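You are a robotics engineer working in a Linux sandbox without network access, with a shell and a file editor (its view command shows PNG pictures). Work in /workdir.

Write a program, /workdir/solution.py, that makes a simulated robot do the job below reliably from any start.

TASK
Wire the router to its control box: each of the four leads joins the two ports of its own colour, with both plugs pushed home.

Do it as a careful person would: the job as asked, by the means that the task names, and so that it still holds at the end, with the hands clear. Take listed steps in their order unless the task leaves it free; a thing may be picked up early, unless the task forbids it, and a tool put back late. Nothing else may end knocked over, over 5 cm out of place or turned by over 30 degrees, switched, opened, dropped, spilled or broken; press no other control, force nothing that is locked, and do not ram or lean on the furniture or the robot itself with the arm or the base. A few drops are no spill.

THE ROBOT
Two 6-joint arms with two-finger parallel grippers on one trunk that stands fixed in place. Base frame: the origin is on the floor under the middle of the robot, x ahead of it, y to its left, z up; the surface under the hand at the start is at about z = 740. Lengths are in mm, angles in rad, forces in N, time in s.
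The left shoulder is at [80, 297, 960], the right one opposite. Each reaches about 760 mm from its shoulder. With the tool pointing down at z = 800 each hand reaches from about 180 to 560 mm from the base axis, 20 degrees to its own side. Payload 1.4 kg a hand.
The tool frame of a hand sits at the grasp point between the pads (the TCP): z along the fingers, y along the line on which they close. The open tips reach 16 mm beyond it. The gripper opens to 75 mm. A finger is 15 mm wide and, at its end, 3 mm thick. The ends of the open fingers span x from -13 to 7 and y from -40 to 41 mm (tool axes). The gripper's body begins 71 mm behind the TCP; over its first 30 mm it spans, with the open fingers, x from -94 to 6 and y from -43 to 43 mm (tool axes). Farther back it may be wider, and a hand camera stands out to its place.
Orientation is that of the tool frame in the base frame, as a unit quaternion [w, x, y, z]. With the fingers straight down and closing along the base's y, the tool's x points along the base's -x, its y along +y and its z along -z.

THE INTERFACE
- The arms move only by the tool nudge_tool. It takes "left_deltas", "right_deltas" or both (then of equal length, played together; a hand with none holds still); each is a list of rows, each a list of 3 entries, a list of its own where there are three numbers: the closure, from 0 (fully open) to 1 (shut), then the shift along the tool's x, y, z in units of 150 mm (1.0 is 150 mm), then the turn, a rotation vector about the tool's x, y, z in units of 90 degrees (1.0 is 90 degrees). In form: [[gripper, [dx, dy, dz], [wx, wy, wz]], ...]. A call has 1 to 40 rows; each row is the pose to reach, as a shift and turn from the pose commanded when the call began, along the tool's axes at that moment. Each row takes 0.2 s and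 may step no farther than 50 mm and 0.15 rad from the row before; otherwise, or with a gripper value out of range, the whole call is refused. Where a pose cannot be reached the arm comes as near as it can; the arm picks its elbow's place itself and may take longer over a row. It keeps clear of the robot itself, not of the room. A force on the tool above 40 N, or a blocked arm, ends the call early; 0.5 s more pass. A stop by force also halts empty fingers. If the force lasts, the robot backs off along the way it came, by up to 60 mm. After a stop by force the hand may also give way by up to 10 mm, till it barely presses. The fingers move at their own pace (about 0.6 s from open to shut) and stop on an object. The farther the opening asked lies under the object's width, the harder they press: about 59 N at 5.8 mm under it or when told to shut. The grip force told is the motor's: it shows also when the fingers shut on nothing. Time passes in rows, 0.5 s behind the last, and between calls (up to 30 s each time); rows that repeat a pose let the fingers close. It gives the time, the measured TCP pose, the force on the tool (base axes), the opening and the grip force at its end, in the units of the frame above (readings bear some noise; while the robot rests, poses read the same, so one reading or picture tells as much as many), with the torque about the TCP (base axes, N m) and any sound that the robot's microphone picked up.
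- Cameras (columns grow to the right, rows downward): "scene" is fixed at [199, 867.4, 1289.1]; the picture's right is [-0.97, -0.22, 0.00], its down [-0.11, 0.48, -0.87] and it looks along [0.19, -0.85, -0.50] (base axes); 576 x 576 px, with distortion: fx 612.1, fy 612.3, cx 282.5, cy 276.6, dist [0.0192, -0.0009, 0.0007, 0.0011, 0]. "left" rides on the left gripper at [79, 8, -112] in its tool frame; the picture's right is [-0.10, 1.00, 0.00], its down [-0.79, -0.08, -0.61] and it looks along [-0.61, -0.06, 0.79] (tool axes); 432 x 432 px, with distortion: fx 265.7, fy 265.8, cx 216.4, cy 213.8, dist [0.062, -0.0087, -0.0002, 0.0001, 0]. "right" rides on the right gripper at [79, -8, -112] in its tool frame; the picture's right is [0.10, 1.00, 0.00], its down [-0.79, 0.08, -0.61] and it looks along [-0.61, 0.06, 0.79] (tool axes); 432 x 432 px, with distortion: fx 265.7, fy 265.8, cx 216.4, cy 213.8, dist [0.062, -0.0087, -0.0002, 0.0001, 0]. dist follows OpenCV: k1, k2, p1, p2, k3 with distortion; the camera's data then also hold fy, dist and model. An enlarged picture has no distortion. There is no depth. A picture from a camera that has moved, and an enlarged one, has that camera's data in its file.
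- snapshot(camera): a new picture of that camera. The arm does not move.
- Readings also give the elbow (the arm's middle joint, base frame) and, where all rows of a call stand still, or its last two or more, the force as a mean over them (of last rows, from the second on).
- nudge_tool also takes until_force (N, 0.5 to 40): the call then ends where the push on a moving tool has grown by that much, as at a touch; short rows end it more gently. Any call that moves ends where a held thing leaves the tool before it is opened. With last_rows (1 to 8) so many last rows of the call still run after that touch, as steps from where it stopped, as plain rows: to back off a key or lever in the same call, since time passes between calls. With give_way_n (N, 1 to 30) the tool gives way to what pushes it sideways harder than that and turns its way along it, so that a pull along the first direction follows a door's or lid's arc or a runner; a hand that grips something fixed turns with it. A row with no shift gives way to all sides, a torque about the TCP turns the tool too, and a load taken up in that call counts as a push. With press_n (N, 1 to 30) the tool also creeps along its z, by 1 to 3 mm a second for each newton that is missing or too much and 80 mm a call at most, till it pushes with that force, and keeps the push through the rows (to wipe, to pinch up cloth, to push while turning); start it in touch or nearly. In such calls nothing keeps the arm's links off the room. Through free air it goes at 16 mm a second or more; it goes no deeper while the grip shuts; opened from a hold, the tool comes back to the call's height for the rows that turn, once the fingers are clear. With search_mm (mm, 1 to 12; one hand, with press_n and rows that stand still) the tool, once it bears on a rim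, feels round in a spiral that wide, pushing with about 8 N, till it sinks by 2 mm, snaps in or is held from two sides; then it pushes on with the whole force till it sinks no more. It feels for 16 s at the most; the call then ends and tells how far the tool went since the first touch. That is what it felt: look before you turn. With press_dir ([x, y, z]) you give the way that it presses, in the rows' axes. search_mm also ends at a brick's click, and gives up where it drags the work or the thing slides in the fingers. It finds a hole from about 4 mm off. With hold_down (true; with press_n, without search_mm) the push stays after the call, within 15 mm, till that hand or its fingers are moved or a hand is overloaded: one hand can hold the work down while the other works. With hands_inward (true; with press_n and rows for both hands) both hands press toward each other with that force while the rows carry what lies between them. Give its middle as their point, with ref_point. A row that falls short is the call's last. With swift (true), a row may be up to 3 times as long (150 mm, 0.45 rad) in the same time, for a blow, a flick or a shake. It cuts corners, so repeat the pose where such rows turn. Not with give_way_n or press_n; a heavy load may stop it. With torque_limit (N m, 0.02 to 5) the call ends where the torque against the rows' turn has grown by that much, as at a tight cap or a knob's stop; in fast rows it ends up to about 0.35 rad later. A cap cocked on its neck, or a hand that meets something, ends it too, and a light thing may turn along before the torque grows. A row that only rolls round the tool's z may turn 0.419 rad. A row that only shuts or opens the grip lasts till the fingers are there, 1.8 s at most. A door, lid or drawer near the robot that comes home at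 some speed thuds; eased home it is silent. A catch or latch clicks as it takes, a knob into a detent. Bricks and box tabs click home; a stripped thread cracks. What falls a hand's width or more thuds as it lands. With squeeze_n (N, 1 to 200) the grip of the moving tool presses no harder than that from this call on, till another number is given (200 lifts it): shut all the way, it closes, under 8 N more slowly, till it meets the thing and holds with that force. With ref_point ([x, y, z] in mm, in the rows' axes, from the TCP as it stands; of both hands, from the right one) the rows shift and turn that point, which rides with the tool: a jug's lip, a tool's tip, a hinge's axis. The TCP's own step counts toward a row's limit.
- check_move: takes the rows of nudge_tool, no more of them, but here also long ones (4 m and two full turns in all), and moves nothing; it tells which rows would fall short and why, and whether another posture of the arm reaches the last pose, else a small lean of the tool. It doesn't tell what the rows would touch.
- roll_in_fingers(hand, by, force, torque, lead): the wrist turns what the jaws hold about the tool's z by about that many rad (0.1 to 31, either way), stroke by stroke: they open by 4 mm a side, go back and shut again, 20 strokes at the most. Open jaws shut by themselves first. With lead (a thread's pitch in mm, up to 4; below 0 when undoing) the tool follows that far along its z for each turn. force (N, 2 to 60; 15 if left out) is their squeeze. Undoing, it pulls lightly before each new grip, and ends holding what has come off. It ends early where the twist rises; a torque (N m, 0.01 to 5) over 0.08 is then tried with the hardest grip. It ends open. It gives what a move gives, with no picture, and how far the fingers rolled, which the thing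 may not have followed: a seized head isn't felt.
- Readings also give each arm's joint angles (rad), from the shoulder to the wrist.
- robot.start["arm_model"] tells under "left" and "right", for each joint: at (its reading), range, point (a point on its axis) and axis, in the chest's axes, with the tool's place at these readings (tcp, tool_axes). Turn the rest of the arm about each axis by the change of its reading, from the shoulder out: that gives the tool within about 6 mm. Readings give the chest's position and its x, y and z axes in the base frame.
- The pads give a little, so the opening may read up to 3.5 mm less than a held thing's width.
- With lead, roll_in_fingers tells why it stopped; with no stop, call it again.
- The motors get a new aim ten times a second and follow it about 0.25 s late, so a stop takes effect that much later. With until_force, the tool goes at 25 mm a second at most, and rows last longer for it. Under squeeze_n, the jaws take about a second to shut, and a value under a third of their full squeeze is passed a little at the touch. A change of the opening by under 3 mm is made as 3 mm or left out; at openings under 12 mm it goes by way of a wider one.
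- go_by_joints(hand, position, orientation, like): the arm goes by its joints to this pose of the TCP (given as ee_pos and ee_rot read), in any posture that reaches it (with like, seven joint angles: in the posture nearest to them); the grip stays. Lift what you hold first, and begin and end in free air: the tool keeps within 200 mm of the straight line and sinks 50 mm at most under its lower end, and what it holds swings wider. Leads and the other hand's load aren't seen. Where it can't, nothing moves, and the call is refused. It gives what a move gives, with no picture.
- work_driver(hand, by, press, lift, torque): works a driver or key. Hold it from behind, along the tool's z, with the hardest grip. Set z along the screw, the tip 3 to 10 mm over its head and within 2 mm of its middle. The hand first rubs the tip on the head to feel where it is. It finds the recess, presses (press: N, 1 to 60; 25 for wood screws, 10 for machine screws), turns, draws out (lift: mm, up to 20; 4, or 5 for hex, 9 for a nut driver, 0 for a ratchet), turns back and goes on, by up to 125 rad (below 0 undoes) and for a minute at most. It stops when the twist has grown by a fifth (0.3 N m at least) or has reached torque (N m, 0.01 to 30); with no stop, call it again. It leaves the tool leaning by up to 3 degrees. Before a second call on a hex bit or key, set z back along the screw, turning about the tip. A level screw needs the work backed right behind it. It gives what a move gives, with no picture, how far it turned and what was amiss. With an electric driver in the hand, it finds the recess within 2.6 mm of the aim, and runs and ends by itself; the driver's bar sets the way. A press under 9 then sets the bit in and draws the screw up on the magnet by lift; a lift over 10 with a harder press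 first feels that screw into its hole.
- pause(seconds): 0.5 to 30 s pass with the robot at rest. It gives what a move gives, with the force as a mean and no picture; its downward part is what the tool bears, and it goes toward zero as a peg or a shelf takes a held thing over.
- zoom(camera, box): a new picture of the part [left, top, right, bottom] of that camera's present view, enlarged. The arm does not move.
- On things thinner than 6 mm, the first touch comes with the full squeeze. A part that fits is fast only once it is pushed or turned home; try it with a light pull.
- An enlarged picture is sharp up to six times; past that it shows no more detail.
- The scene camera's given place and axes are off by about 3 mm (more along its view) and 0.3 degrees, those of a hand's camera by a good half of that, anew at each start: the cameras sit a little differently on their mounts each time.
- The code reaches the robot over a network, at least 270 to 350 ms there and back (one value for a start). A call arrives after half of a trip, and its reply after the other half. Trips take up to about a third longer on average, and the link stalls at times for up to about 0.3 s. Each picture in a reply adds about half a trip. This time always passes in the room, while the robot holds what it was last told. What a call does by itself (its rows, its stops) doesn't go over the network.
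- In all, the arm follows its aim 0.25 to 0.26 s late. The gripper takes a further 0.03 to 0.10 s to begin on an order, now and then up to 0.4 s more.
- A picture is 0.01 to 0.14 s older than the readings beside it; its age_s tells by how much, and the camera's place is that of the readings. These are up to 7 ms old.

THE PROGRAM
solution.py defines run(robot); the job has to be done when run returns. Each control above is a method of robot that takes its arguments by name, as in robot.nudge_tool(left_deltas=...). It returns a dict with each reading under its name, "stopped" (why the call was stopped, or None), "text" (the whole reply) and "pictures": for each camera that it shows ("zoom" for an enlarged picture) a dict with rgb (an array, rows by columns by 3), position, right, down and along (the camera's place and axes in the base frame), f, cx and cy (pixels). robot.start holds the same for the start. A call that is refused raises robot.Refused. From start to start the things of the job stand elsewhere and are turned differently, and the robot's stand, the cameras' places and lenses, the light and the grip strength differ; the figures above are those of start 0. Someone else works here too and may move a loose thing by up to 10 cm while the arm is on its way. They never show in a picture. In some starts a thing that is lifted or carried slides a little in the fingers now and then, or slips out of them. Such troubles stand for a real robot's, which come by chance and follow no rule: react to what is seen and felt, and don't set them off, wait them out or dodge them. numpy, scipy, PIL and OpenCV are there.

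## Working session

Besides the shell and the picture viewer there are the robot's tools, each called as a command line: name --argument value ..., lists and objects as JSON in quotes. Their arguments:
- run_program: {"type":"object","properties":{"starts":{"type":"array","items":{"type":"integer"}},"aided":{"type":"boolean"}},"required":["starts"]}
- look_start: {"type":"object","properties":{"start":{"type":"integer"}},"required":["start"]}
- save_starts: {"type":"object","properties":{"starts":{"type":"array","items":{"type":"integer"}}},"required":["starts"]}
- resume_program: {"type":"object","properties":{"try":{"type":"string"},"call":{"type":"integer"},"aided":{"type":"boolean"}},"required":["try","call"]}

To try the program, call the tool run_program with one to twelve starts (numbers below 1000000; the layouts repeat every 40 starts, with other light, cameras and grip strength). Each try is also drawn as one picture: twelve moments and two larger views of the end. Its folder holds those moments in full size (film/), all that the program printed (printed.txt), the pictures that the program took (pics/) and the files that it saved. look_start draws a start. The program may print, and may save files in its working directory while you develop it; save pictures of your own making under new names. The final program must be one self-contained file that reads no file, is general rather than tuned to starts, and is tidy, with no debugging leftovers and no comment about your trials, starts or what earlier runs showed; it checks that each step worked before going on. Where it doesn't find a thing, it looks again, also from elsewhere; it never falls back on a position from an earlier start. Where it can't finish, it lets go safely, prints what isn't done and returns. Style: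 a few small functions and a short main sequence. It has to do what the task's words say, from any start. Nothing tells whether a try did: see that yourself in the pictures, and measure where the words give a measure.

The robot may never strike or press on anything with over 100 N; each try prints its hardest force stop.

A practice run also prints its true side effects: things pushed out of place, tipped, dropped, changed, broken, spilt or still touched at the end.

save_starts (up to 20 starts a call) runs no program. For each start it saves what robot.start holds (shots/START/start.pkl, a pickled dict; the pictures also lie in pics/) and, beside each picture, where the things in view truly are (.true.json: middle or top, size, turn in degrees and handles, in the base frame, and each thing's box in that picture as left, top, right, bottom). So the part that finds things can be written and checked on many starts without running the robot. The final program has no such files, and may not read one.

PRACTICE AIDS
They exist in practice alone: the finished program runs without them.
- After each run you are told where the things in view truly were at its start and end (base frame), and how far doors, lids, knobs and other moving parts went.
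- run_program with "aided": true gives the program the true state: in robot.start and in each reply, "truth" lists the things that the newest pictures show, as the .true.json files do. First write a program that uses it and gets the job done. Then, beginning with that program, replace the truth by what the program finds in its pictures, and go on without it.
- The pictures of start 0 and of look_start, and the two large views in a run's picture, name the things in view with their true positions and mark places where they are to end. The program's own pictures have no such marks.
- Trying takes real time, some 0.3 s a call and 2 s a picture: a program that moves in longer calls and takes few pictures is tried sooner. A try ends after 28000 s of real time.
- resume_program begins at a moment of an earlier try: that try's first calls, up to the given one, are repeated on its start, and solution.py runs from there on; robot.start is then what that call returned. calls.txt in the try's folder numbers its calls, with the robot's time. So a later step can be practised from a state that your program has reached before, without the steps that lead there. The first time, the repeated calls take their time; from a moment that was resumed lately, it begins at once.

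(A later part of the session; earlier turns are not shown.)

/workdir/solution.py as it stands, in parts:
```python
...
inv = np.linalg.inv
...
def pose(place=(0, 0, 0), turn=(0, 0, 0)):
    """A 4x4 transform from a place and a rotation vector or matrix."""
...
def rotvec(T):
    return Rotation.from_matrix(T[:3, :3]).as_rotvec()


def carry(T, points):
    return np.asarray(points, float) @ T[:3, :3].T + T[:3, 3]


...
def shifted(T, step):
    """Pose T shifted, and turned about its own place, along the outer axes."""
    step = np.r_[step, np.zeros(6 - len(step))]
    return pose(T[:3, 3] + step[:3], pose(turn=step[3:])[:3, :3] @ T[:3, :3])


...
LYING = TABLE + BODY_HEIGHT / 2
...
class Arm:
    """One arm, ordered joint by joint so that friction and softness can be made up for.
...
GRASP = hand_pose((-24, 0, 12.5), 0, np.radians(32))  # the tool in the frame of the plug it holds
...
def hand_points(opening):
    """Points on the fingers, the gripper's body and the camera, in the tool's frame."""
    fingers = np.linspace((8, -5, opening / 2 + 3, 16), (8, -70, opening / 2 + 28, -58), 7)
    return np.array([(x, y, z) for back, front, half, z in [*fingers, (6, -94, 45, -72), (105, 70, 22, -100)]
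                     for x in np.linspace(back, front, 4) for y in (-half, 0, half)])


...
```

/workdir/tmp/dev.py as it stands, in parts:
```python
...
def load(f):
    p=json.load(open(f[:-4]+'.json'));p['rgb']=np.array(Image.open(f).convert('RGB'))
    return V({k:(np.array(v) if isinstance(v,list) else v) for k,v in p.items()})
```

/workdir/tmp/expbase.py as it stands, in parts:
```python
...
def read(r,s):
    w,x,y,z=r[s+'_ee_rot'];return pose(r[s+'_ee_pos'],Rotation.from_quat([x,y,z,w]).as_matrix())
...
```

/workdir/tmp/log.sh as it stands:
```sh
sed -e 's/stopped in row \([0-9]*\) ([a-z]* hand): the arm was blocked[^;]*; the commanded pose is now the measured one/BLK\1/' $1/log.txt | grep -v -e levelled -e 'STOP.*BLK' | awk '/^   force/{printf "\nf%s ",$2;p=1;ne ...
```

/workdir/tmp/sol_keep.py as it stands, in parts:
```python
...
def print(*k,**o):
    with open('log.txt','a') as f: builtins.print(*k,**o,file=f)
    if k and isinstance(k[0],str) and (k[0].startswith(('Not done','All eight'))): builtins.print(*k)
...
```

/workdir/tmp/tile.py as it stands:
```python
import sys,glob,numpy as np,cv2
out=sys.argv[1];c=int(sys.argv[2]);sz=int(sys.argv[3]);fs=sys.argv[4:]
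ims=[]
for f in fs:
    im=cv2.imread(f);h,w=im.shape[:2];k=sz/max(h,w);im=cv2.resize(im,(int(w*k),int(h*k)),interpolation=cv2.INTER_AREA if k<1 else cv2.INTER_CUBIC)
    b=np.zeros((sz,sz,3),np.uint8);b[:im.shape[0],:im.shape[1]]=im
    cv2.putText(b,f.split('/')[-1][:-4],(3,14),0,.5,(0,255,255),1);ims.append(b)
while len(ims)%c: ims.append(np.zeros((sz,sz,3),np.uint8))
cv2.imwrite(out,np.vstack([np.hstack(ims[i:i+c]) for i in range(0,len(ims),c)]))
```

View /workdir/runs/027_start38/film.png

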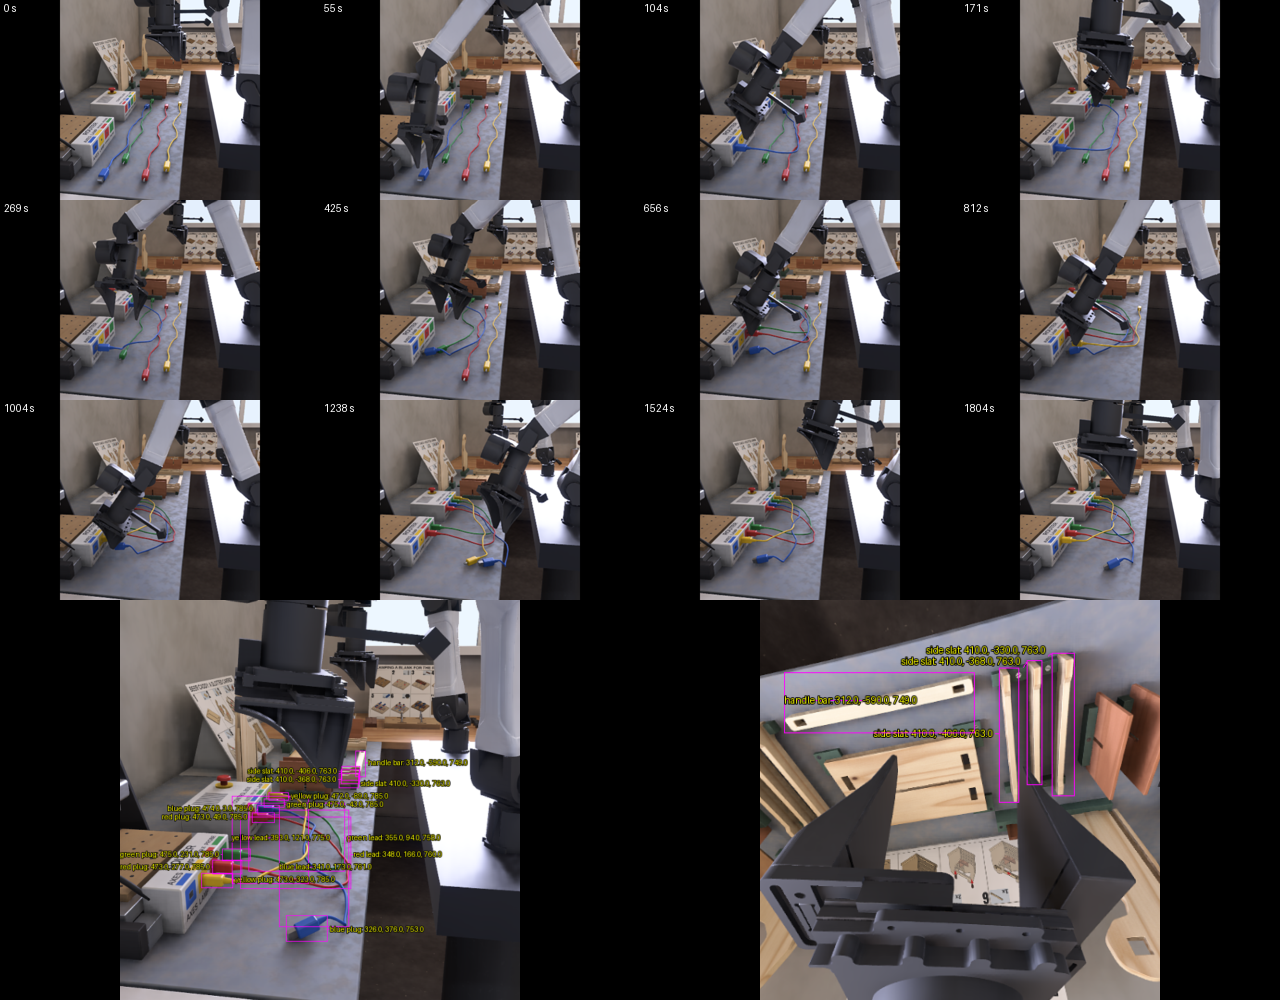

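```bash
cd /workdir && sh tmp/log.sh runs/027_start38 | awk '/===== green left/{p=1} /===== green right/{p=0} p' | grep -v " down [0-9]\|tip" | cut -c1-190; echo ......; sh tmp/log.sh runs/027_start38 | awk '/===== blue left/{n++} n>=2&&n<=7' | grep -v " down [0-9]\|tip" | cut -c1-260
```

```text
===== green left 7
[41] blue 0.52 -0.5; panel blue 0.97 (495.8 301.1 785.0 | 0.0 0.1 0.7)
[42] plug green 0.89 (415.7 370.7 746.2 | 0.2 -0.7 92.7)
costs {'left': 8, 'right': 'x'}
[43] plug green 0.98 (409.9 381.9 749.6 | -0.3 -3.8 91.1)
way 8.0 (0.0 2.2 0.3 | 0.0 0.0 0.0) 26 True
[44] plug green 0.98 (410.4 380.5 750.4 | 0.1 -3.2 91.7)
[45] plug green 0.79 (410.1 379.5 750.0 | 0.2 -2.9 91.7)
232s l shut BACK 40 F [ 0. -1.  8.] w 15.0  
[46] held 0.64 (0.0 -0.6 -2.0 | 0.6 1.4 -0.2)
245s l put down (432.8 329.7 748.0 | 0.0 0.0 92.7) F [1. 4. 6.] w 14.9  
247s l STOP ["left hand out of reach, approached as far as the arm can: row 1 (row 1: the arm can't take that pose from this posture; short by 0.0 mm and 0.087 rad)"] F [
green plug, left box: another lead is caught between the fingers
===== green left 7
256s l SYNC moved [ 5.3 19.5 23.3  0.3 -1.7  0.8] [-12.1  17.2 -22.4  31.6 -16.1 -30.6] F [-4. -1. -3.] w 27.8  
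[47] panel blue 0.97 (496.3 300.6 785.0 | -0.0 0.1 0.6)
[48] plug green 0.71 (429.9 352.1 746.2 | 0.2 -0.4 89.3)
costs {'left': 15, 'right': 'x'}
[49] plug green 0.78 (426.0 363.2 749.3 | -0.8 -3.8 88.2)
way 16.0 (-0.5 4.1 0.3 | 0.0 0.0 15.0) 36 True
[50] plug green 0.57 (421.4 361.6 751.0 | 0.7 -2.7 88.1)
[51] plug green 0.59 (421.8 360.3 750.7 | 0.4 -2.2 88.2)
284s l shut BACK 40 F [ 0. -0.  4.] w 15.0  pop
[52] held 0.7 (-0.7 -0.5 0.8 | 0.4 0.3 0.4)
298s l put down (394.2 352.0 748.0 | 0.0 0.0 89.3) F [-1. -1.  6.] w 14.9  
green plug, left box: another lead is caught between the fingers
===== green left 10
[53] panel blue 1.0 (496.2 300.7 785.0 | 0.0 0.0 0.6)
[54] plug green 0.87 (391.3 348.7 746.5 | 0.1 -0.3 89.1)
costs {'left': 9, 'right': 'x'}
[55] plug green 0.7 (388.0 360.2 749.4 | -1.5 -3.2 88.1)
way 17.0 (0.0 0.0 2.9 | 11.0 0.0 0.0) 33 False
[56] plug green 0.76 (385.1 359.4 750.5 | -0.2 -3.6 88.1)
[57] plug green 0.76 (385.3 358.5 750.5 | -0.1 -3.2 87.9)
338s l shut BACK 40 F [-2.  0.  3.] w 14.9  
351s l put down (426.2 331.7 748.0 | 0.0 0.0 89.1) F [-0. -0.  6.] w 14.7  
green plug, left box: the plug needs a better place for a firm grasp
===== green left 4
[58] panel blue 1.0 (496.2 301.0 785.0 | 0.0 0.0 0.6)
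[59] plug green 0.84 (426.2 333.2 746.7 | -0.0 -0.8 79.4)
costs {'left': 1, 'right': 'x'}
[60] plug green 0.78 (423.2 343.3 749.6 | -0.2 -3.1 78.1)
way 8.0 (0.0 -2.2 0.3 | 0.0 0.0 0.0) 26 True
[61] plug green 0.8 (422.3 341.6 750.1 | -0.0 -2.7 78.4)
[62] plug green 0.8 (422.1 341.0 750.3 | -0.0 -2.6 78.5)
391s l shut  F [ 2. -2.  4.] w 15.0  
[63] held 0.62 (-2.2 -0.5 0.5 | -0.1 0.1 0.7)
401s l put down (444.9 304.7 748.0 | 0.0 0.0 79.4) F [0. 1. 4.] w 15.0  
green plug, left box: another lead is caught between the fingers
===== green left 13
[64] panel blue 1.0 (496.3 301.0 785.0 | -0.0 0.1 0.6)
[65] plug green 0.97 (450.9 318.5 746.8 | 1.8 0.8 55.9)
costs {'left': 1, 'right': 'x'}
[66] plug green 1.0 (451.0 326.1 748.8 | 0.6 -2.9 56.0)
way 1.0 (0.0 0.0 0.3 | 0.0 0.0 0.0) 31 True
[67] plug green 1.0 (448.9 325.4 749.9 | 0.5 -2.1 56.4)
[68] plug green 0.98 (448.6 324.6 749.8 | 0.8 -2.1 56.4)
439s l shut BACK 40 F [-1. -1.  3.] w 15.0  
[69] held 0.79 (-0.4 -0.7 0.9 | -0.3 -0.4 -0.1)
[70] [71] held 0.77 (-0.9 -0.6 1.1 | -0.5 0.3 0.0)
f10 [83] [84] held 0.8 (-0.9 -0.6 0.8 | -0.3 0.7 0.1)
......
===== blue left 7
[184] yellow 0.83 0.0; red 0.75 -0.2; green 0.60 0.2; panel blue 0.92 (496.1 299.6 785.0 | 0.0 0.2 0.4)
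[185] plug blue 0.0 (506.6 324.7 713.0 | 0.6 0.2 4.0)
[186] plug blue 0.02 (541.7 663.3 751.9 | 0.1 -0.4 -169.7)
[187] plug blue 0.09 (338.3 251.1 752.5 | 0.0 -0.4 66.3)
973s l SYNC moved [ 2.1  0.6  2.2  0.3 -0.5 -0.2] [  0.2  11.  -18.2  -0.7 -10.8  -3.4] F [-4. -2. -4.] w 74.7  
[188] yellow 0.68 0.2; red 0.66 0.0; green 0.65 0.3; panel blue 0.86 (494.4 299.1 785.0 | 0.0 0.5 0.5)
[189] plug blue 0.56 (488.8 318.1 731.9 | 4.1 3.5 9.2)
[190] plug blue 0.27 (522.3 688.8 750.6 | 0.0 0.3 148.9)
costs {'left': 70, 'right': 'x'}
[191] plug blue 0.7 (491.1 327.2 735.3 | 1.5 0.3 4.3)
way 70.0 (0.0 2.2 2.6 | -11.0 0.0 0.0) 30 False
[192] plug blue 0.54 (485.2 324.5 741.8 | 3.6 0.2 6.1)
[193] plug blue 0.63 (486.9 322.6 742.5 | 1.6 2.5 4.8)
1000s l shut BACK 40 F [-6. -2.  4.] w 15.0  
1018s l put down (430.6 322.3 748.0 | 0.0 0.0 9.2) F [0. 2. 3.] w 15.0  
blue plug, left box: the plug needs a better place for a firm grasp
===== blue left 7
[194] red 0.70 -0.1; green 0.61 0.2; panel blue 0.95 (496.0 299.3 785.0 | -0.0 0.1 0.4)
[195] plug blue 0.44 (429.6 321.1 718.6 | -0.6 0.9 -0.8)
costs {'left': 1, 'right': 'x'}
[196] plug blue 0.72 (424.8 323.6 736.6 | -0.6 1.5 -0.1)
way 1.0 (0.0 0.0 0.3 | 0.0 0.0 0.0) 33 True
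[197] plug blue 0.56 (419.0 319.1 741.8 | 0.9 0.7 0.7)
[198] plug blue 0.54 (420.5 320.1 743.5 | -0.3 3.3 -0.1)
1053s l shut BACK 40 F [-3. -0.  3.] w 14.9  
1066s l put down (384.6 335.9 748.0 | 0.0 0.0 -0.8) F [ 1. -2.  4.] w 14.7  
blue plug, left box: the plug needs a better place for a firm grasp
===== blue left 10
[199] red 0.70 -0.2; green 0.58 0.2; panel blue 0.95 (496.1 300.2 785.0 | 0.0 0.0 0.5)
[200] plug blue 0.57 (379.3 335.2 729.8 | 3.6 3.0 -1.9)
costs {'left': 9, 'right': 'x'}
[201] plug blue 0.7 (379.5 335.5 736.8 | 2.6 0.4 1.4)
way 9.0 (-0.1 -2.1 0.3 | 0.0 0.0 -7.5) 36 True
[202] plug blue 0.56 (377.3 333.1 741.7 | 3.0 0.6 1.4)
[203] plug blue 0.58 (378.2 332.7 742.5 | 1.4 3.3 0.4)
1104s l shut BACK 40 F [-4. -2.  4.] w 14.7  
1116s l STOP ["left hand out of reach, approached as far as the arm can: row 2 (row 2: the arm would meet the robot's body; short by 11.0 mm and 0.0 rad)"] F [-1. -3.  3.
1116s l put down (344.6 351.2 748.0 | 0.0 0.0 -1.9) F [-1. -3.  3.] w 14.7  
blue plug, left box: the plug needs a better place for a firm grasp
===== blue left 4
[204] red 0.69 -0.3; green 0.60 0.3; panel blue 0.95 (496.1 300.9 785.0 | 0.0 0.0 0.5)
[205] plug blue 0.5 (307.8 365.5 749.8 | 0.7 -1.5 25.5)
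[206] plug blue 0.1 (546.2 664.8 753.4 | 2.2 -0.6 -123.2)
costs {'left': 24, 'right': 'x'}
[207] plug blue 0.75 (312.1 379.4 746.7 | -4.2 -2.6 25.4)
way 24.0 (-1.2 6.1 0.3 | 0.0 0.0 22.5) 41 True
1139s l STOP ["left hand out of reach, approached as far as the arm can: row 3 (row 3: the arm would meet the robot's body; short by 14.0 mm and 0.017 rad)"] F [-0. -2.  
blue plug, left box: the hand met something
===== blue left 13
1148s l SYNC moved [ 3.5 -0.3  1.8  0.   0.7 -0.2] [  8.    6.1 -19.3  16.9  -2.2   1.8] F [-3.  2. -4.] w 41.0  
[208] red 0.74 0.0; green 0.62 0.2; panel blue 0.95 (496.1 299.5 785.0 | -0.0 0.1 0.4)
[209] plug blue 0.51 (307.4 364.4 750.9 | 0.9 -1.5 25.4)
costs {'left': 36, 'right': 'x'}
[210] plug blue 0.72 (313.8 378.3 748.0 | -3.9 -1.6 25.2)
way 36.0 (-0.5 4.1 4.5 | 10.6 -2.8 14.7) 40 False
1163s l STOP ["left hand out of reach, approached as far as the arm can: row 3 (row 3: the arm would meet the robot's body; short by 16.0 mm and 0.017 rad)"] F [ 1. -2.  
blue plug, left box: the hand met something
[211] red 0.68 -0.3; green 0.60 0.3; panel blue 0.94 (496.1 300.0 785.0 | -0.0 0.1 0.4)
[212] yellow 0.70 1.6; red 0.70 0.1; green 0.70 0.2; blue 0.65 0.1; panel red 0.89 (483.8 -16.0 785.0 | -0.0 0.5 0.2)
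===== blue left 7
[213] red 0.72 -0.0; green 0.59 0.2; panel blue 0.95 (496.1 299.8 785.0 | 0.0 0.1 0.4)
[214] plug blue 0.51 (307.7 364.8 750.5 | 0.8 -1.8 25.5)
costs {'left': 24, 'right': 'x'}
[215] plug blue 0.77 (312.2 379.7 747.3 | -3.8 -2.3 25.6)
way 24.0 (-1.2 6.1 0.3 | 0.0 0.0 22.5) 41 True
1209s l STOP ["left hand out of reach, approached as far as the arm can: row 3 (row 3: the arm would meet the robot's body; short by 12.0 mm and 0.017 rad)"] F [ 2. -3.  
blue plug, left box: the hand met something
```

```bash
cd /workdir && sh tmp/log.sh runs/027_start21 | awk '/===== green left/{p=1} /===== green right/{p=0} p' | grep -v "tip" | cut -c1-200; echo ......; sh tmp/log.sh runs/027_start35 | awk '/===== green left/{exit} 1' | grep -v "tip" | cut -c1-170
```

```text
===== green left 7
[45] blue 0.59 -0.0; panel blue 0.97 (491.9 249.7 785.0 | 0.0 -0.6 0.5)
[46] plug green 0.86 (400.3 288.5 747.2 | 0.1 -0.5 66.8)
costs {'left': 1, 'right': 'x'}
[47] plug green 0.76 (401.6 288.3 746.7 | -2.1 -0.5 66.6)
way 17.0 (0.0 -3.8 0.3 | 0.0 0.0 0.0) 24 True
[48] plug green 0.81 (400.1 291.0 748.9 | -2.5 -0.7 66.7)
[49] plug green 0.84 (399.4 292.0 748.7 | -2.2 -1.0 66.8)
224s l down 17 [ 0.2 -0.3  0.1  0.1 -0.1  0. ] F [-1. -0.  3.] w 23.7  
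225s l down 9 [-0.6 -0.2 -0.1  0.2 -0.1 -0.1] F [ 1. -1.  4.] w 23.7  
226s l down 0 [ 0.3 -4.   1.6 -0.9 -0.4 -0.2] F [-1. -0.  3.] w 23.7  
231s l shut  F [-1.  1.  4.] w 15.1  
[50] held 0.13 (4.9 -1.5 -3.2 | -0.6 1.5 -0.2)
241s l put down (419.8 257.5 748.0 | 0.0 0.0 66.8) F [-0.  1.  5.] w 15.1  
green plug, left box: the plug is not clearly seen in the fingers
===== green left 7
[51] blue 0.56 -0.5; panel blue 0.97 (491.8 250.5 785.0 | -0.0 -0.6 0.5)
[52] plug green 0.78 (413.9 261.6 746.9 | 1.1 0.7 57.0)
costs {'left': 9, 'right': 'x'}
[53] plug green 0.95 (417.1 259.2 747.7 | -2.1 -1.0 57.6)
way 9.0 (-0.1 -2.1 0.3 | 0.0 0.0 -7.5) 34 True
[54] plug green 1.0 (413.7 261.8 750.2 | -2.2 0.1 57.6)
[55] plug green 0.99 (412.9 262.3 750.1 | -2.3 -0.2 57.5)
272s l down 17 [ 0.2 -0.2 -0.3  0.  -0.2  0. ] F [-1.  0.  3.] w 33.6  
273s l down 9 [ 0.4 -1.7  1.1 -0.5 -0.4  0. ] F [-2. -0.  2.] w 33.6  
274s l down 0 [ 0.2 -0.2  0.2 -0.4 -0.4  0.1] F [-1.  0.  4.] w 33.6  
276s l shut  F [-1. -1.  4.] w 16.0  
278s l STOP [] F [1. 0. 3.] w 14.6 stopped in row 3 (left hand): the force on the tool passed its limit at 40 N (the readings are from after the stop); the commanded pose
[56] held 0.25 (-2.8 1.9 1.7 | 0.0 -3.7 1.1)
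285s l put down (430.2 239.4 748.0 | 0.0 0.0 57.0) F [-5.  0. 16.] w 14.6  
green plug, left box: the plug is not clearly seen in the fingers
===== green left 10
295s l SYNC moved [ 3.4 -1.4  7.2 -0.3 -1.2 -0.2] [  3.8  -4.1 -17.7  15.1  -7.4  -5.4] F [-1. -0. -3.] w 27.6  
[57] blue 0.54 -0.3; panel blue 0.97 (491.5 249.8 785.0 | 0.0 -0.6 0.5)
[58] plug green 0.65 (419.0 257.3 745.7 | 0.2 -0.3 54.1)
costs {'left': 21, 'right': 'x'}
[59] plug green 1.0 (421.7 255.3 747.6 | -2.0 -1.5 53.8)
way 21.0 (0.0 0.0 0.3 | 0.0 0.0 0.0) 31 True
[60] plug green 0.98 (418.9 258.6 749.4 | -2.2 -1.5 54.3)
[61] plug green 0.84 (418.3 258.7 749.6 | -2.2 -0.9 54.2)
315s l down 17 [-1.1 -1.3  0.7 -0.1 -0.3 -0.2] F [-1. -0.  2.] w 30.7  
316s l down 9 [-0.9  1.2 -1.7  0.2 -0.2  0.1] F [-0. -1.  3.] w 30.7  
318s l down 0 [ 0.7 -3.   2.1 -0.4 -0.6 -0.3] F [-1. -0.  4.] w 30.7  
323s l shut  F [0. 1. 3.] w 15.0  
[62] held 0.65 (-3.8 1.9 -0.2 | 0.5 1.7 0.9)
333s l put down (438.5 236.2 748.0 | 0.0 0.0 54.1) F [-0.  1.  4.] w 15.0  
green plug, left box: another lead is caught between the fingers
===== green left 4
[63] blue 0.57 -0.3; panel blue 0.97 (491.7 251.2 785.0 | 0.0 -0.6 0.8)
[64] plug green 1.0 (438.0 241.9 747.3 | 0.9 0.8 44.9)
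costs {'left': 9, 'right': 'x'}
[65] plug green 0.99 (442.5 237.4 749.8 | -2.5 -0.7 45.1)
way 9.0 (-0.1 -2.1 0.3 | 0.0 0.0 -7.5) 34 True
[66] plug green 0.98 (439.6 241.2 751.1 | -2.1 -0.6 45.3)
[67] plug green 0.98 (438.5 241.3 751.3 | -2.1 -0.8 45.1)
362s l down 17 [ 0.3 -0.9  0.9 -0.3 -0.5  0. ] F [-2.  0.  2.] w 33.3  
363s l down 9 [-0.4  0.2  0.5 -0.2 -0.5 -0.1] F [ 0. -1.  3.] w 33.3  
364s l down 0 [-1.   1.5 -1.6 -0.  -0.4 -0. ] F [-0. -2.  3.] w 33.3  
368s l shut  F [ 1. -2.  4.] w 15.0  
[68] held 0.71 (-0.2 1.7 -0.1 | 0.0 -0.2 -0.5)
[69] [70] held 0.71 (-0.4 1.7 -0.0 | -0.1 -0.0 -0.4)
......

[1] panel blue 1.0 (488.1 243.3 785.0 | -0.0 0.1 -0.3)
[2] panel red 1.0 (485.8 -74.2 785.0 | 0.0 -0.1 -0.7)
[3] panel blue 1.0 (490.1 245.2 785.0 | -0.0 -0.3 -0.6)
===== blue left 7
[4] panel blue 1.0 (491.1 247.5 785.0 | -0.0 -0.4 -0.4)
[5] plug blue 1.0 (441.1 -145.8 744.4 | -0.4 -1.2 -94.0)
[6] plug blue 0.96 (469.8 413.5 743.7 | 2.7 -0.9 88.0)
costs {'left': 23, 'right': 'x'}
[7] plug blue 1.0 (467.8 424.1 752.9 | -3.0 -2.9 87.4)
way 23.0 (0.0 0.0 3.1 | -11.0 0.0 0.0) 35 False
[8] plug blue 1.0 (463.7 421.7 755.2 | -2.4 -1.9 87.4)
[9] plug blue 0.99 (462.8 421.0 754.7 | -2.3 -2.1 87.4)
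55s l down 17 [-1.2 -0.6  1.  -0.2 -0.5  0.1] F [ 0. -2.  3.] w 35.0  
57s l down 9 [-1.1  0.3 -0.3 -0.1 -0.4  0.1] F [ 0. -0.  3.] w 35.0  
58s l down 0 [ 3.1  1.2  0.5 -0.3 -0.5  0.5] F [1. 1. 2.] w 35.0  
63s l shut  F [-0. -0.  5.] w 17.3  
72s l put down (381.1 385.3 748.0 | 0.0 0.0 88.0) F [-0. -1.  9.] w 17.0  
blue plug, left box: the plug needs a better place for a firm grasp
===== blue left 7
[10] panel blue 1.0 (490.3 245.1 785.0 | -0.0 -0.3 -0.7)
[11] plug blue 0.99 (374.2 379.4 745.4 | -2.5 -0.2 91.2)
costs {'left': 1, 'right': 'x'}
[12] plug blue 1.0 (373.3 388.1 750.4 | -3.1 -1.0 90.9)
way 1.0 (0.0 0.0 0.3 | 0.0 0.0 0.0) 33 True
[13] plug blue 1.0 (371.0 387.9 752.3 | -2.5 -1.4 91.1)
[14] plug blue 0.98 (370.4 385.4 752.3 | -2.4 -1.6 90.8)
104s l down 17 [-0.1 -0.5  0.7 -0.  -0.1 -0.1] F [-1.  1.  2.] w 32.8  
106s l down 9 [ 0.3 -0.6  0.1 -0.2 -0.1  0. ] F [-1.  1.  4.] w 32.8  
107s l down 0 [-0.9 -0.4 -8.4 -0.4  1.1  0.4] F [-3. -0. 10.] w 32.8  
110s l blocked [-2.4  0.3 -6.1 -0.6  0.8  0.3] F [-4. -5. 19.] w 33.0  
blue plug, left box: the fingers do not get down beside the plug
===== blue left 10
[15] panel blue 1.0 (490.2 244.9 785.0 | 0.0 -0.3 -0.7)
[16] plug blue 0.98 (374.2 379.3 745.4 | -2.7 0.1 91.0)
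costs {'left': 16, 'right': 'x'}
[17] plug blue 1.0 (376.1 389.7 751.5 | -2.7 -2.0 91.6)
way 23.0 (-0.5 -6.4 0.3 | 0.0 0.0 -15.0) 34 True
[18] plug blue 1.0 (371.6 389.0 753.7 | -2.4 -1.8 91.5)
[19] plug blue 1.0 (370.7 388.2 753.5 | -2.2 -1.8 91.5)
141s l down 17 [ 0.7 -3.5  1.1 -0.7 -0.  -0.2] F [-1.  2.  3.] w 33.8  
142s l down 9 [ 0.7 -0.8 -2.2 -0.2  0.4 -0. ] F [-4.  0.  7.] w 33.8  
144s l down 0 [-2.  -0.1 -9.5 -0.2  1.1 -0.1] F [-6. -4. 17.] w 33.8  
149s l shut  F [ 6. -1.  0.] w 17.0  
[20] held 0.07 (-4.2 2.5 -1.6 | -0.3 -1.3 -0.3)
158s l put down (379.8 346.1 748.0 | 0.0 0.0 91.0) F [ 0. -1.  1.] w 17.0  
blue plug, left box: the plug is not clearly seen in the fingers
===== blue left 4
[21] panel blue 1.0 (489.9 244.6 785.0 | -0.0 -0.2 -0.7)
[22] plug blue 0.98 (375.6 356.7 745.2 | -2.8 0.5 92.1)
costs {'left': 21, 'right': 'x'}
[23] plug blue 1.0 (375.1 364.4 749.4 | -3.0 -0.6 92.1)
way 21.0 (0.0 0.0 0.3 | 0.0 0.0 0.0) 33 True
[24] plug blue 1.0 (373.6 364.2 752.0 | -2.7 -1.0 92.4)
[25] plug blue 0.98 (372.9 360.9 752.1 | -2.5 -1.0 92.0)
191s l down 17 [-0.7  1.  -0.8  0.3 -0.1 -0.1] F [1. 1. 2.] w 33.1  
192s l down 9 [-0.  -3.7  1.4 -0.9  0.2 -0.1] F [0. 2. 3.] w 33.1  
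194s l down 0 [ 0.4  1.8 -1.4  0.5  0.2 -0. ] F [-1.  1.  4.] w 33.1  
197s l shut  F [-2.  0.  3.] w 16.8  
[26] held 0.7 (0.6 3.4 -0.7 | -0.1 0.3 0.6)
[27] [28] held 0.77 (-0.6 3.4 -0.3 | -0.0 0.8 0.7)
===== blue right 7
[40] panel red 1.0 (481.3 -74.3 785.0 | -0.0 0.2 -0.9)
[41] plug blue 0.99 (432.6 -118.5 746.7 | 2.2 -0.1 -71.1)
costs {'left': 11, 'right': 1}
[42] plug blue 0.94 (437.9 -108.5 746.5 | 1.5 -0.5 -71.9)
way 1.0 (0.0 0.0 0.3 | 0.0 0.0 0.0) 33 True
[43] plug blue 0.94 (437.0 -107.7 748.4 | 1.9 1.8 -70.9)
[44] plug blue 0.93 (437.7 -108.6 749.7 | 1.9 1.0 -71.3)
270s r down 17 [ 1.2 -1.9 -2.7 -1.2 -1.2 -0.3] F [ 5.  7. -1.] w 33.1  
271s r down 9 [-0.1  1.4  1.9 -1.7 -1.4 -0.9] F [ 4.  6. -3.] w 33.1  
272s r down 0 [ 0.6 -1.  -6.1 -2.2 -1.6 -0.9] F [ 2.  4. -0.] w 33.1  
275s r blocked [ 2.3 -4.5 -5.2 -3.2 -1.6 -1.2] F [ 1. -1.  2.] w 33.1  
blue plug, right box: the fingers do not get down beside the plug
===== blue right 7
[45] panel red 1.0 (480.7 -74.1 785.0 | 0.0 0.3 -0.8)
[46] plug blue 0.98 (431.1 -118.9 746.5 | 1.9 0.6 -71.5)
costs {'left': 11, 'right': 16}
[47] plug blue 1.0 (446.3 -134.4 762.7 | 2.5 -1.1 -71.0)
way 1.0 (0.0 0.0 0.3 | 0.0 0.0 0.0) 33 True
[48] plug blue 0.99 (443.2 -135.5 761.5 | 2.8 -1.9 -70.3)
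[49] plug blue 0.93 (441.1 -135.1 762.1 | 2.3 -1.8 -70.5)
309s l down 17 [-2.7 -1.3 -3.  -0.9  0.3 -0.2] F [ 0. -0.  3.] w 33.2  
310s l down 9 [-0.3 -0.1  1.1 -0.8 -0.3 -0. ] F [1. 0. 4.] w 33.2  
311s l down 0 [ 0.7  0.6  0.6 -0.5 -0.6 -0.2] F [ 1. -0.  2.] w 33.2  
313s l shut  F [ 2. -1.  3.] w 16.8  
[50] held 0.64 (0.0 3.3 0.7 | -0.1 -0.7 0.5)
[51] [52] held 0.74 (0.3 3.3 0.4 | -0.1 -0.3 0.2)
```

```bash
cd /workdir && python3 tmp/tile.py tmp/t.png 5 340 runs/027_start35/d0{07,11,12,14,19,20,42,44}.jpg runs/027_start21/d0{46,49,50,55,56,61,62}.jpg
```

```text
(no output)
```

View /workdir/tmp/t.png

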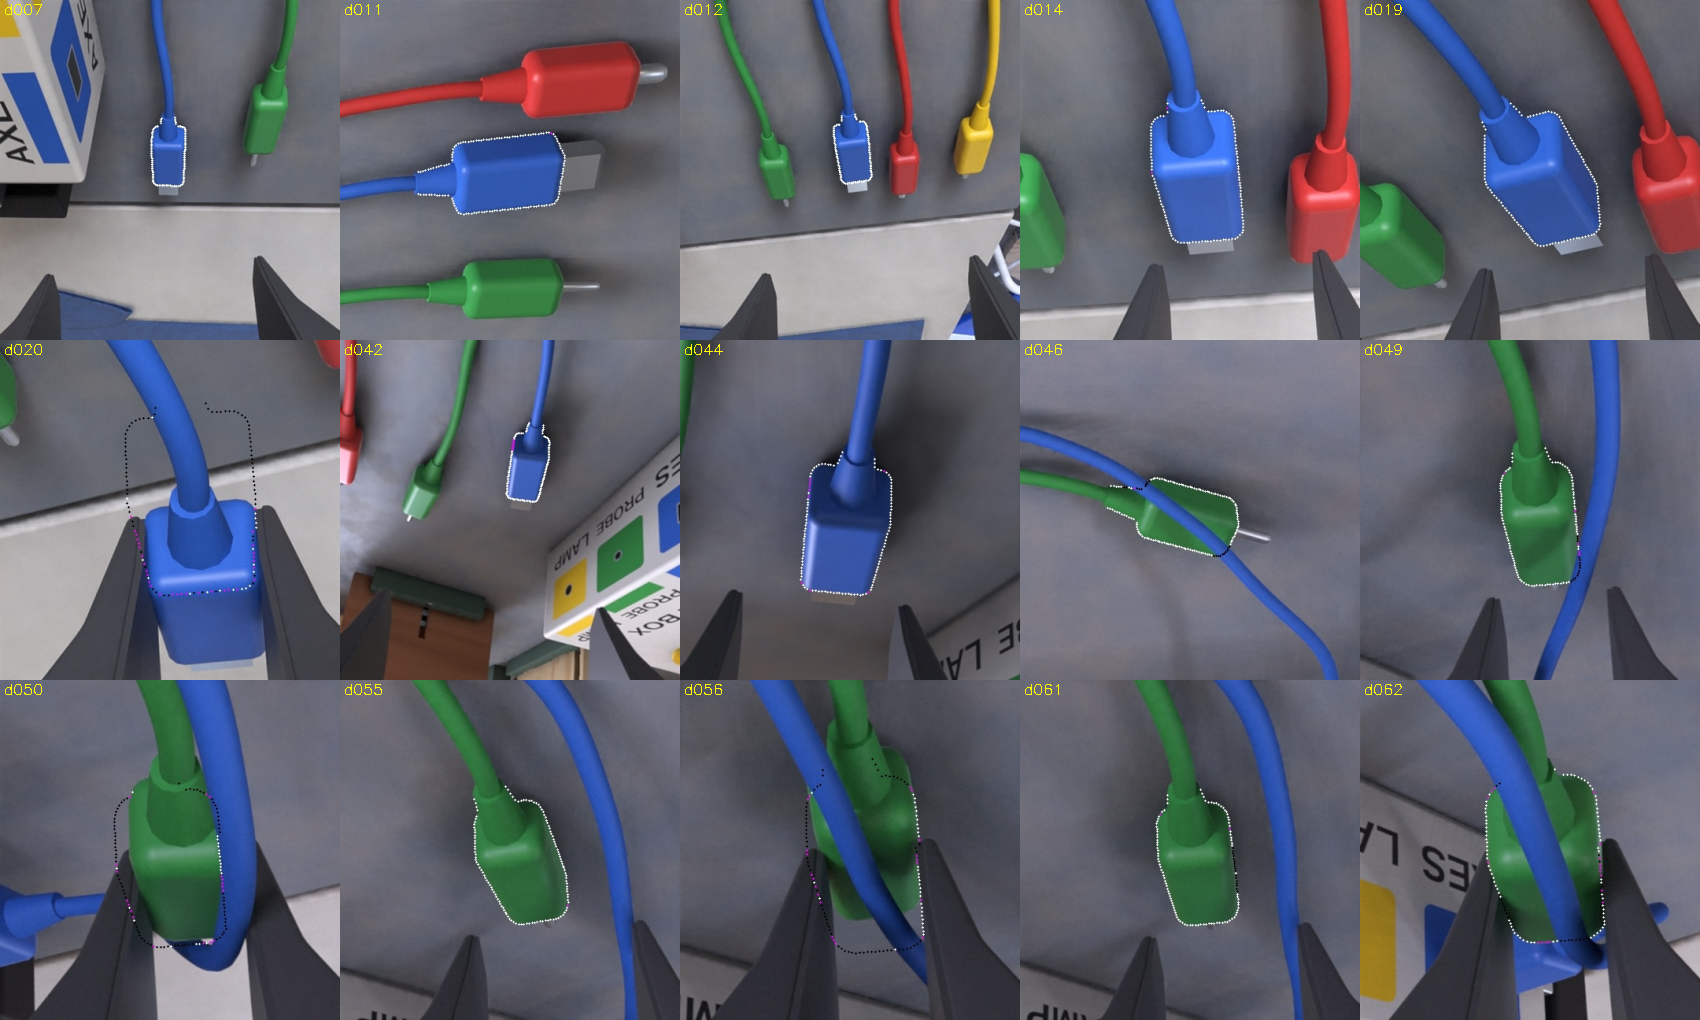

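```bash
cd /workdir && ls shots | tr '\n' ' '; ls shots/0 shots/0/pics; cat > tmp/r9.py <<'E'
import json,glob,numpy as np
for k in range(40):
    P={}
    for f in glob.glob(f'/workdir/shots/{k}/pics/*.true.json'):
        d=json.load(open(f))
        d=d if isinstance(d,list) else d.get('things',d)
        for t in d:
            if 'plug' in t['name']: P.setdefault(t['name'].split()[0],set()).add(tuple(round(v) for v in t['middle'][:2]))
    print(k,{c[0]:sorted(P[c],key=lambda p:-p[1]) for c in ('blue','green','red','yellow') if c in P})
E
head -c 600 shots/0/pics/000_scene.true.json; python3 tmp/r9.py
```

```text
0 1 10 11 12 13 14 15 16 17 18 19 2 20 21 22 23 24 25 26 27 28 29 3 30 31 32 33 34 35 36 37 38 39 4 5 6 7 8 9 shots/0:
pics
start.pkl

shots/0/pics:
000_left.json
000_left.png
000_left.true.json
000_right.json
000_right.png
000_right.true.json
000_scene.json
000_scene.png
000_scene.true.json
{"time_s": 0.0, "things": [{"name": "yellow lead", "centre": [353.0, 66.0, 744.0], "corners": [[347.0, 302.0, 748.0], [347.0, 302.0, 748.0], [347.0, -169.0, 748.0], [347.0, -169.0, 748.0]], "top_z": 748.0, "box": [268, 252, 329, 418]}, {"name": "yellow plug", "centre": [346.0, 326.0, 748.0], "size": [16.0, 16.0, 54.0], "yaw": 3.0, "tilt": 90, "foot_top_z": [740.0, 756.0], "box": [257, 417, 273, 450]}, {"name": "yellow plug", "centre": [347.0, -193.0, 748.0], "size": [16.0, 16.0, 54.0], "yaw": 178.0, "tilt": 90, "foot_top_z": [740.0, 756.0], "box": [325, 240, 336, 254]}, {"name": "red lead", "cTraceback (most recent call last):
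  File "/workdir/tmp/r9.py", line 8, in <module>
    if 'plug' in t['name']: P.setdefault(t['name'].split()[0],set()).add(tuple(round(v) for v in t['middle'][:2]))
                                                                                                 ~^^^^^^^^^^
KeyError: 'middle'
```

```bash
cd /workdir && cat > tmp/r9.py <<'E'
exec(open('/workdir/tmp/dev.py').read())
for k in range(40):
    P={};dv=None
    for f in glob.glob(f'/workdir/shots/{k}/pics/*.true.json'):
        for t in json.load(open(f))['things']:
            if 'plug' in t['name']: P.setdefault(t['name'].split()[0],set()).add(tuple(round(v) for v in t['centre'][:2]))
    face=None
    for d in sorted(glob.glob(f'/workdir/runs/0[12]*_start{k}')):
        try: L=open(d+'/log.txt').read()
        except: continue
        import re
        m=re.search(r'panel blue \S+ \((\S+) (\S+)',L)
        if m: face=(round((float(m.group(1))-490)/50)*50+490,round(float(m.group(2))/50)*50)
    if not face: print(k,'?');continue
    s=''
    for c in ('blue','green','red','yellow'):
        p=sorted(P[c],key=lambda p:-p[1]); s+=' %s(%4d %4d)'%(c[0],p[0][0]-face[0],p[0][1]-face[1])
    s+=' |'
    for c in ('blue','green','red','yellow'):
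        p=sorted(P[c],key=lambda p:-p[1]); s+=' %s(%4d %4d)'%(c[0],p[-1][0]-face[0],face[1]-320-p[-1][1])
    print('%2d'%k,face,s)
E
python3 tmp/r9.py
```

```text
 0 (540, 300)  b( -46  129) g(-128   98) r(-193  123) y(-194   26) | b( -56   73) g(-126  106) r(-168   72) y(-193  173)
 1 (490, 300)  b( -28   80) g( -83  132) r(-155   38) y(-199   57) | b( -41  123) g(-113   71) r(-167  161) y(-200  142)
 2 (490, 250)  b( -28   79) g(-132  110) r(-164   38) y(-208  141) | b( -61  123) g(-124   93) r(-207  160) y(-172   55)
 3 (540, 350)  b( -35   41) g( -89  103) r(-175  151) y(-221  -16) | b(  -9  161) g(-105  101) r( -95   30) y(-168  203)
 4 (540, 150)  b( -35   51) g(-109  131) r(-149   86) y(-207   99) | b( -14  152) g( -91   73) r(-143  113) y(-190  100)
 5 (490, 250)  b( -66   44) g(-111   75) r(-191  111) y(-108   36) | b( -63  159) g(-118  129) r(-171   82) y(-176  156)
 6 (490, 250)  b( -54   68) g(-118   45) r(-162  123) y(-202  151) | b( -41  135) g(-104  159) r(-148   76) y(-200   48)
 7 (490, 350)  b( -29  151) g( -88   70) r(-182  114) y(-209   29) | b( -45   51) g( -94  134) r(-136   84) y(-167  168)
 8 (490, 200)  b( -30  126) g(-102   94) r(-153  103) y(-186  102) | b( -39   77) g( -75  109) r(-154   97) y(-199   98)
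 9 (540, 200)  b( -57  104) g(-104   48) r(-143  154) y(-185  149) | b( -27   98) g(-182  145) r(-143   43) y(-189   50)
10 (540, 250)  b(  -2  146) g(-105   50) r(-151  152) y(-209   35) | b( -53   54) g(-145  152) r(-160   47) y(-205  164)
11 (490, 300)  b( -62   78) g(-105  129) r(-165  138) y(-207   46) | b( -31  125) g( -89   75) r(-144   61) y(-186  153)
12 (490, 250)  b( -57   75) g( -96   80) r(-139  151) y(-179  117) | b( -30  127) g(-146  120) r(-113   44) y(-208   81)
13 (490, 250)  b( -69  128) g(-109   74) r(-168  149) y(-200   29) | b( -60   75) g(-103  130) r(-154   45) y(-192  161)
14 (540, 300)  b( -43  101) g( -97  118) r(-144   70) y(-177  147) | b( -59  102) g(-116   85) r(-154  130) y(-187   53)
15 (540, 200)  b( -40   40) g( -82  100) r(-146  141) y(-190   89) | b(-139  150) g( -91  102) r(-144   58) y(-204  110)
16 (490, 250)  b( -53  129) g(-122   53) r(-162  138) y(-196   52) | b( -29   74) g(-151  151) r(-167   61) y(-201  147)
17 (540, 350)  b( -62   61) g(-112  133) r(-167  111) y(-211  101) | b( -41  142) g(-101   71) r(-139   88) y(-189   98)
18 (490, 350)  b( -22  155) g(-102  111) r(-144   88) y(-209   -2) | b( -33   47) g( -83   92) r(-136  111) y(-210  202)
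19 (490, 250)  b( -58   64) g(-102  106) r(-148  128) y(-196   81) | b( -60  139) g(-102   98) r(-136   72) y(-213  118)
20 (490, 300)  b( -36  131) g( -79  136) r(-142  147) y(-202   84) | b( -29   72) g( -78   68) r(-157   52) y(-203  115)
21 (490, 250)  b( -64  121) g( -89   42) r(-183  141) y(-206   46) | b( -66   77) g( -39  153) r(-171   53) y(-172  149)
22 (540, 300)  b( -61  152) g( -90   35) r(-145  120) y(-194  100) | b( -42   50) g(-161  164) r(-145   80) y(-197   99)
23 (490, 200)  b( -41   62) g( -96   60) r(-185  149) y(-193   60) | b( -33  141) g( -74  144) r(-149   47) y(-183  137)
24 (490, 250)  b( -47   90) g(-101   99) r(-157  123) y(-171   48) | b( -27  112) g(-114  105) r(-148   77) y(-188  151)
25 (490, 250)  b( -95   78) g(-169   66) r( -65  145) y(-214  -14) | b( -45  122) g(-142  137) r( -41   48) y(-178  212)
26 (490, 250)  b(  -3  155) g(-124  114) r(-158   54) y(-186  138) | b( -41   47) g(-108   89) r(-157  145) y(-184   62)
27 (490, 150)  b( -27  112) g(-117   56) r(-151  118) y(-172   48) | b( -35   91) g( -98  148) r(-170   81) y(-203  150)
28 (540, 150)  b( -38  136) g(-100  148) r(-141  155) y(-211  129) | b( -50   67) g( -96   56) r(-153   45) y(-203   70)
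29 (490, 250)  b( -61   83) g(-115  127) r(-151   71) y(-212  111) | b( -53  120) g(-103   77) r(-143  129) y(-196   88)
30 (540, 350)  b( -58   95) g(-112   90) r(-211  132) y(-218  -16) | b( -42  108) g(-108  114) r(-160   65) y(-177  215)
31 (490, 150)  b( -50  110) g(-113  106) r(-157   95) y(-203   95) | b( -51   93) g( -90   97) r(-172  104) y(-209  104)
32 (490, 200)  b( -28   58) g( -97   84) r(-153   85) y(-215  -17) | b( -35  145) g(-105  120) r(-190  113) y(-205  216)
33 (490, 350)  b( -48   39) g( -19  120) r(-181  133) y(-195   58) | b( -26  161) g(-109   76) r(-155   66) y(-181  142)
34 (540, 250)  b( -56   91) g(-100   57) r(-144    6) y(-208   20) | b( -22  111) g(-107  147) r(-209  189) y(-160  167)
35 (490, 250)  b( -26  149) g( -74  125) r(-148  131) y(-186  119) | b( -49   54) g( -99   78) r(-144   68) y(-177   81)
36 (490, 250)  b( -57  111) g(-166   19) r(-136  114) y(-200  144) | b( -24   91) g(-192  185) r(-163   84) y(-205   56)
37 (490, 200)  b( -57   56) g(-105  122) r(-211   80) y(-218  -26) | b( -22  145) g( -88   82) r(-158  113) y(-164  215)
38 (490, 300)  b( -47  135) g( -81   55) r(-152  121) y(-201   75) | b( -57   68) g( -68  149) r(-146   78) y(-204  124)
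39 (540, 350)  b( -28  154) g(-113  105) r(-165  156) y(-187   16) | b( -29   49) g( -83   98) r(-163   44) y(-198  184)
```

```bash
cd /workdir && cat > tmp/exp2.py <<'E'


def run(robot):
    arm = Arm(robot, "left")
    def ok(T):
        D = inv(arm.T) @ T
        up = inv(arm.T) @ shifted(T, 150 * Z)
        rows = [[0.5, (d[:3, 3] / 150).tolist(), (rotvec(d) * 2 / np.pi).tolist()] for d in (up, D)]
        return robot.check_move(left_deltas=rows)["text"]
    builtins.print(ok(pose((420, 300, LYING)) @ GRASP)); builtins.print(ok(pose((280, 300, LYING)) @ GRASP))
    for y, yaw, h in [(300, 0, 0), (300, 0, 30), (300, 0, 60), (300, 0, 100), (300, 0, 140), (365, 25, 0), (365, 48, 0), (365, 48, 30), (365, 48, 60), (365, 48, 100), (365, 70, 0), (365, 90, 0), (200, 48, 0), (450, 48, 0), (100, 0, 0), (0, -30, 0), (0, -60, 0), (300, -45, 0)]:
        lo, hi, last = 180, 436, ''
        for _ in range(7):
            x = (lo + hi) / 2
            t = ok(pose((x, y, LYING + h), np.radians(yaw) * Z) @ GRASP)
            if 'short' in t and 'row 2' in t: lo, last = x, t
            else: hi = x
        T = pose((hi, y, LYING + h), np.radians(yaw) * Z) @ GRASP
        builtins.print(y, yaw, h, 'x', hi, 'cam %.0f' % (T @ arm.camera)[0, 3], 'pts %.0f' % carry(T, hand_points(33))[:, 0].min(), 'body' if 'body' in last else last[:150])
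E
cat src/[a-y]_*.py tmp/dbg.py tmp/exp2.py > solution.py; grep -n "\"r\|right" runs/027_start35/rec.jsonl | sed -n '1,6p' | cut -c1-330; python3 -c "
import pickle;s=pickle.load(open('shots/35/start.pkl','rb'));print(s['arm_model']['right']['range'])"
```

```text
1:["travel", "right", [-0.6146085892411304, 0.14734579274792808, 1.5371303634563618, 1.3453352649358266, 1.5284592030023054, -0.2962338201646888], [-0.6085091926749172, 0.1351716664809621, 1.5529871921994325, 1.3576130300577298, 1.5344387781039492, -0.3094531942738057], [-0.007, 0.01647937089030303, -0.017, -0.016, -0.012, 0.01]
4:["travel", "right", [0.704355711942015, -0.3318646806707252, 1.9478216020355552, 1.14876153819483, 1.8728908473573131, 0.6534421344105735], [0.6961002958594199, -0.3483627442795611, 1.9738205259466728, 1.162954963664883, 1.8582834165162283, 0.6402564176124257], [0.007, 0.020558284454307314, -0.017, -0.016, 0.012, 0.01], [0.194
5:["travel", "right", [-0.6146085891325522, 0.14734579790572366, 1.537130356333342, 1.3773352702226918, 1.5524592032424844, -0.3162338197884078], [-0.6111977094651802, 0.13538471639622654, 1.5505281400047053, 1.3733560674875793, 1.5432507929961694, -0.30879142778259905], [-0.007, 0.01647937098566677, -0.017, 0.016, 0.012, -0.01]
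38:["travel", "right", [0.8877577375180992, 0.05536280500611296, 1.5904745803219182, 1.3291557718515876, 1.7967499325673069, 0.8712537316780569], [0.8806501320467762, 0.03452999676526502, 1.6112347051309155, 1.312203759551385, 1.7897086473699735, 0.8663922061813384], [0.007, 0.014771031910908661, -0.017, 0.016, 0.012, 0.01], [0.
39:["travel", "right", [0.697492605766521, 0.8284942272765485, 1.1788541199339668, 1.3857744532376535, 2.098354240800189, 2.014996133823668], [0.7045211354624311, 0.8068143832697577, 1.1993705973097095, 1.3708314386304135, 2.086124749999204, 2.0062938008821707], [-0.007, 0.02764105457688067, -0.017, 0.016, 0.012, 0.01], [-0.0134
40:["travel", "right", [0.640813362488052, 0.8544291334073867, 1.382224712113736, 1.11470420907626, 2.123169310418364, 1.9500734532084605], [0.6482059061354528, 0.8352077303416743, 1.3699569732795678, 1.1290396292899108, 2.1085756438525967, 1.9617138871266815], [-0.007, 0.027975138848048496, 0.017, -0.016, 0.012, -0.01], [-0.019
[[-2.58309, 3.01942], [-1.53589, 2.05949], [0.0, 0.0], [0.03491, 3.05433], [-1.53589, 1.53589], [0.03491, 3.10669], [-2.05949, 2.05949]]
```

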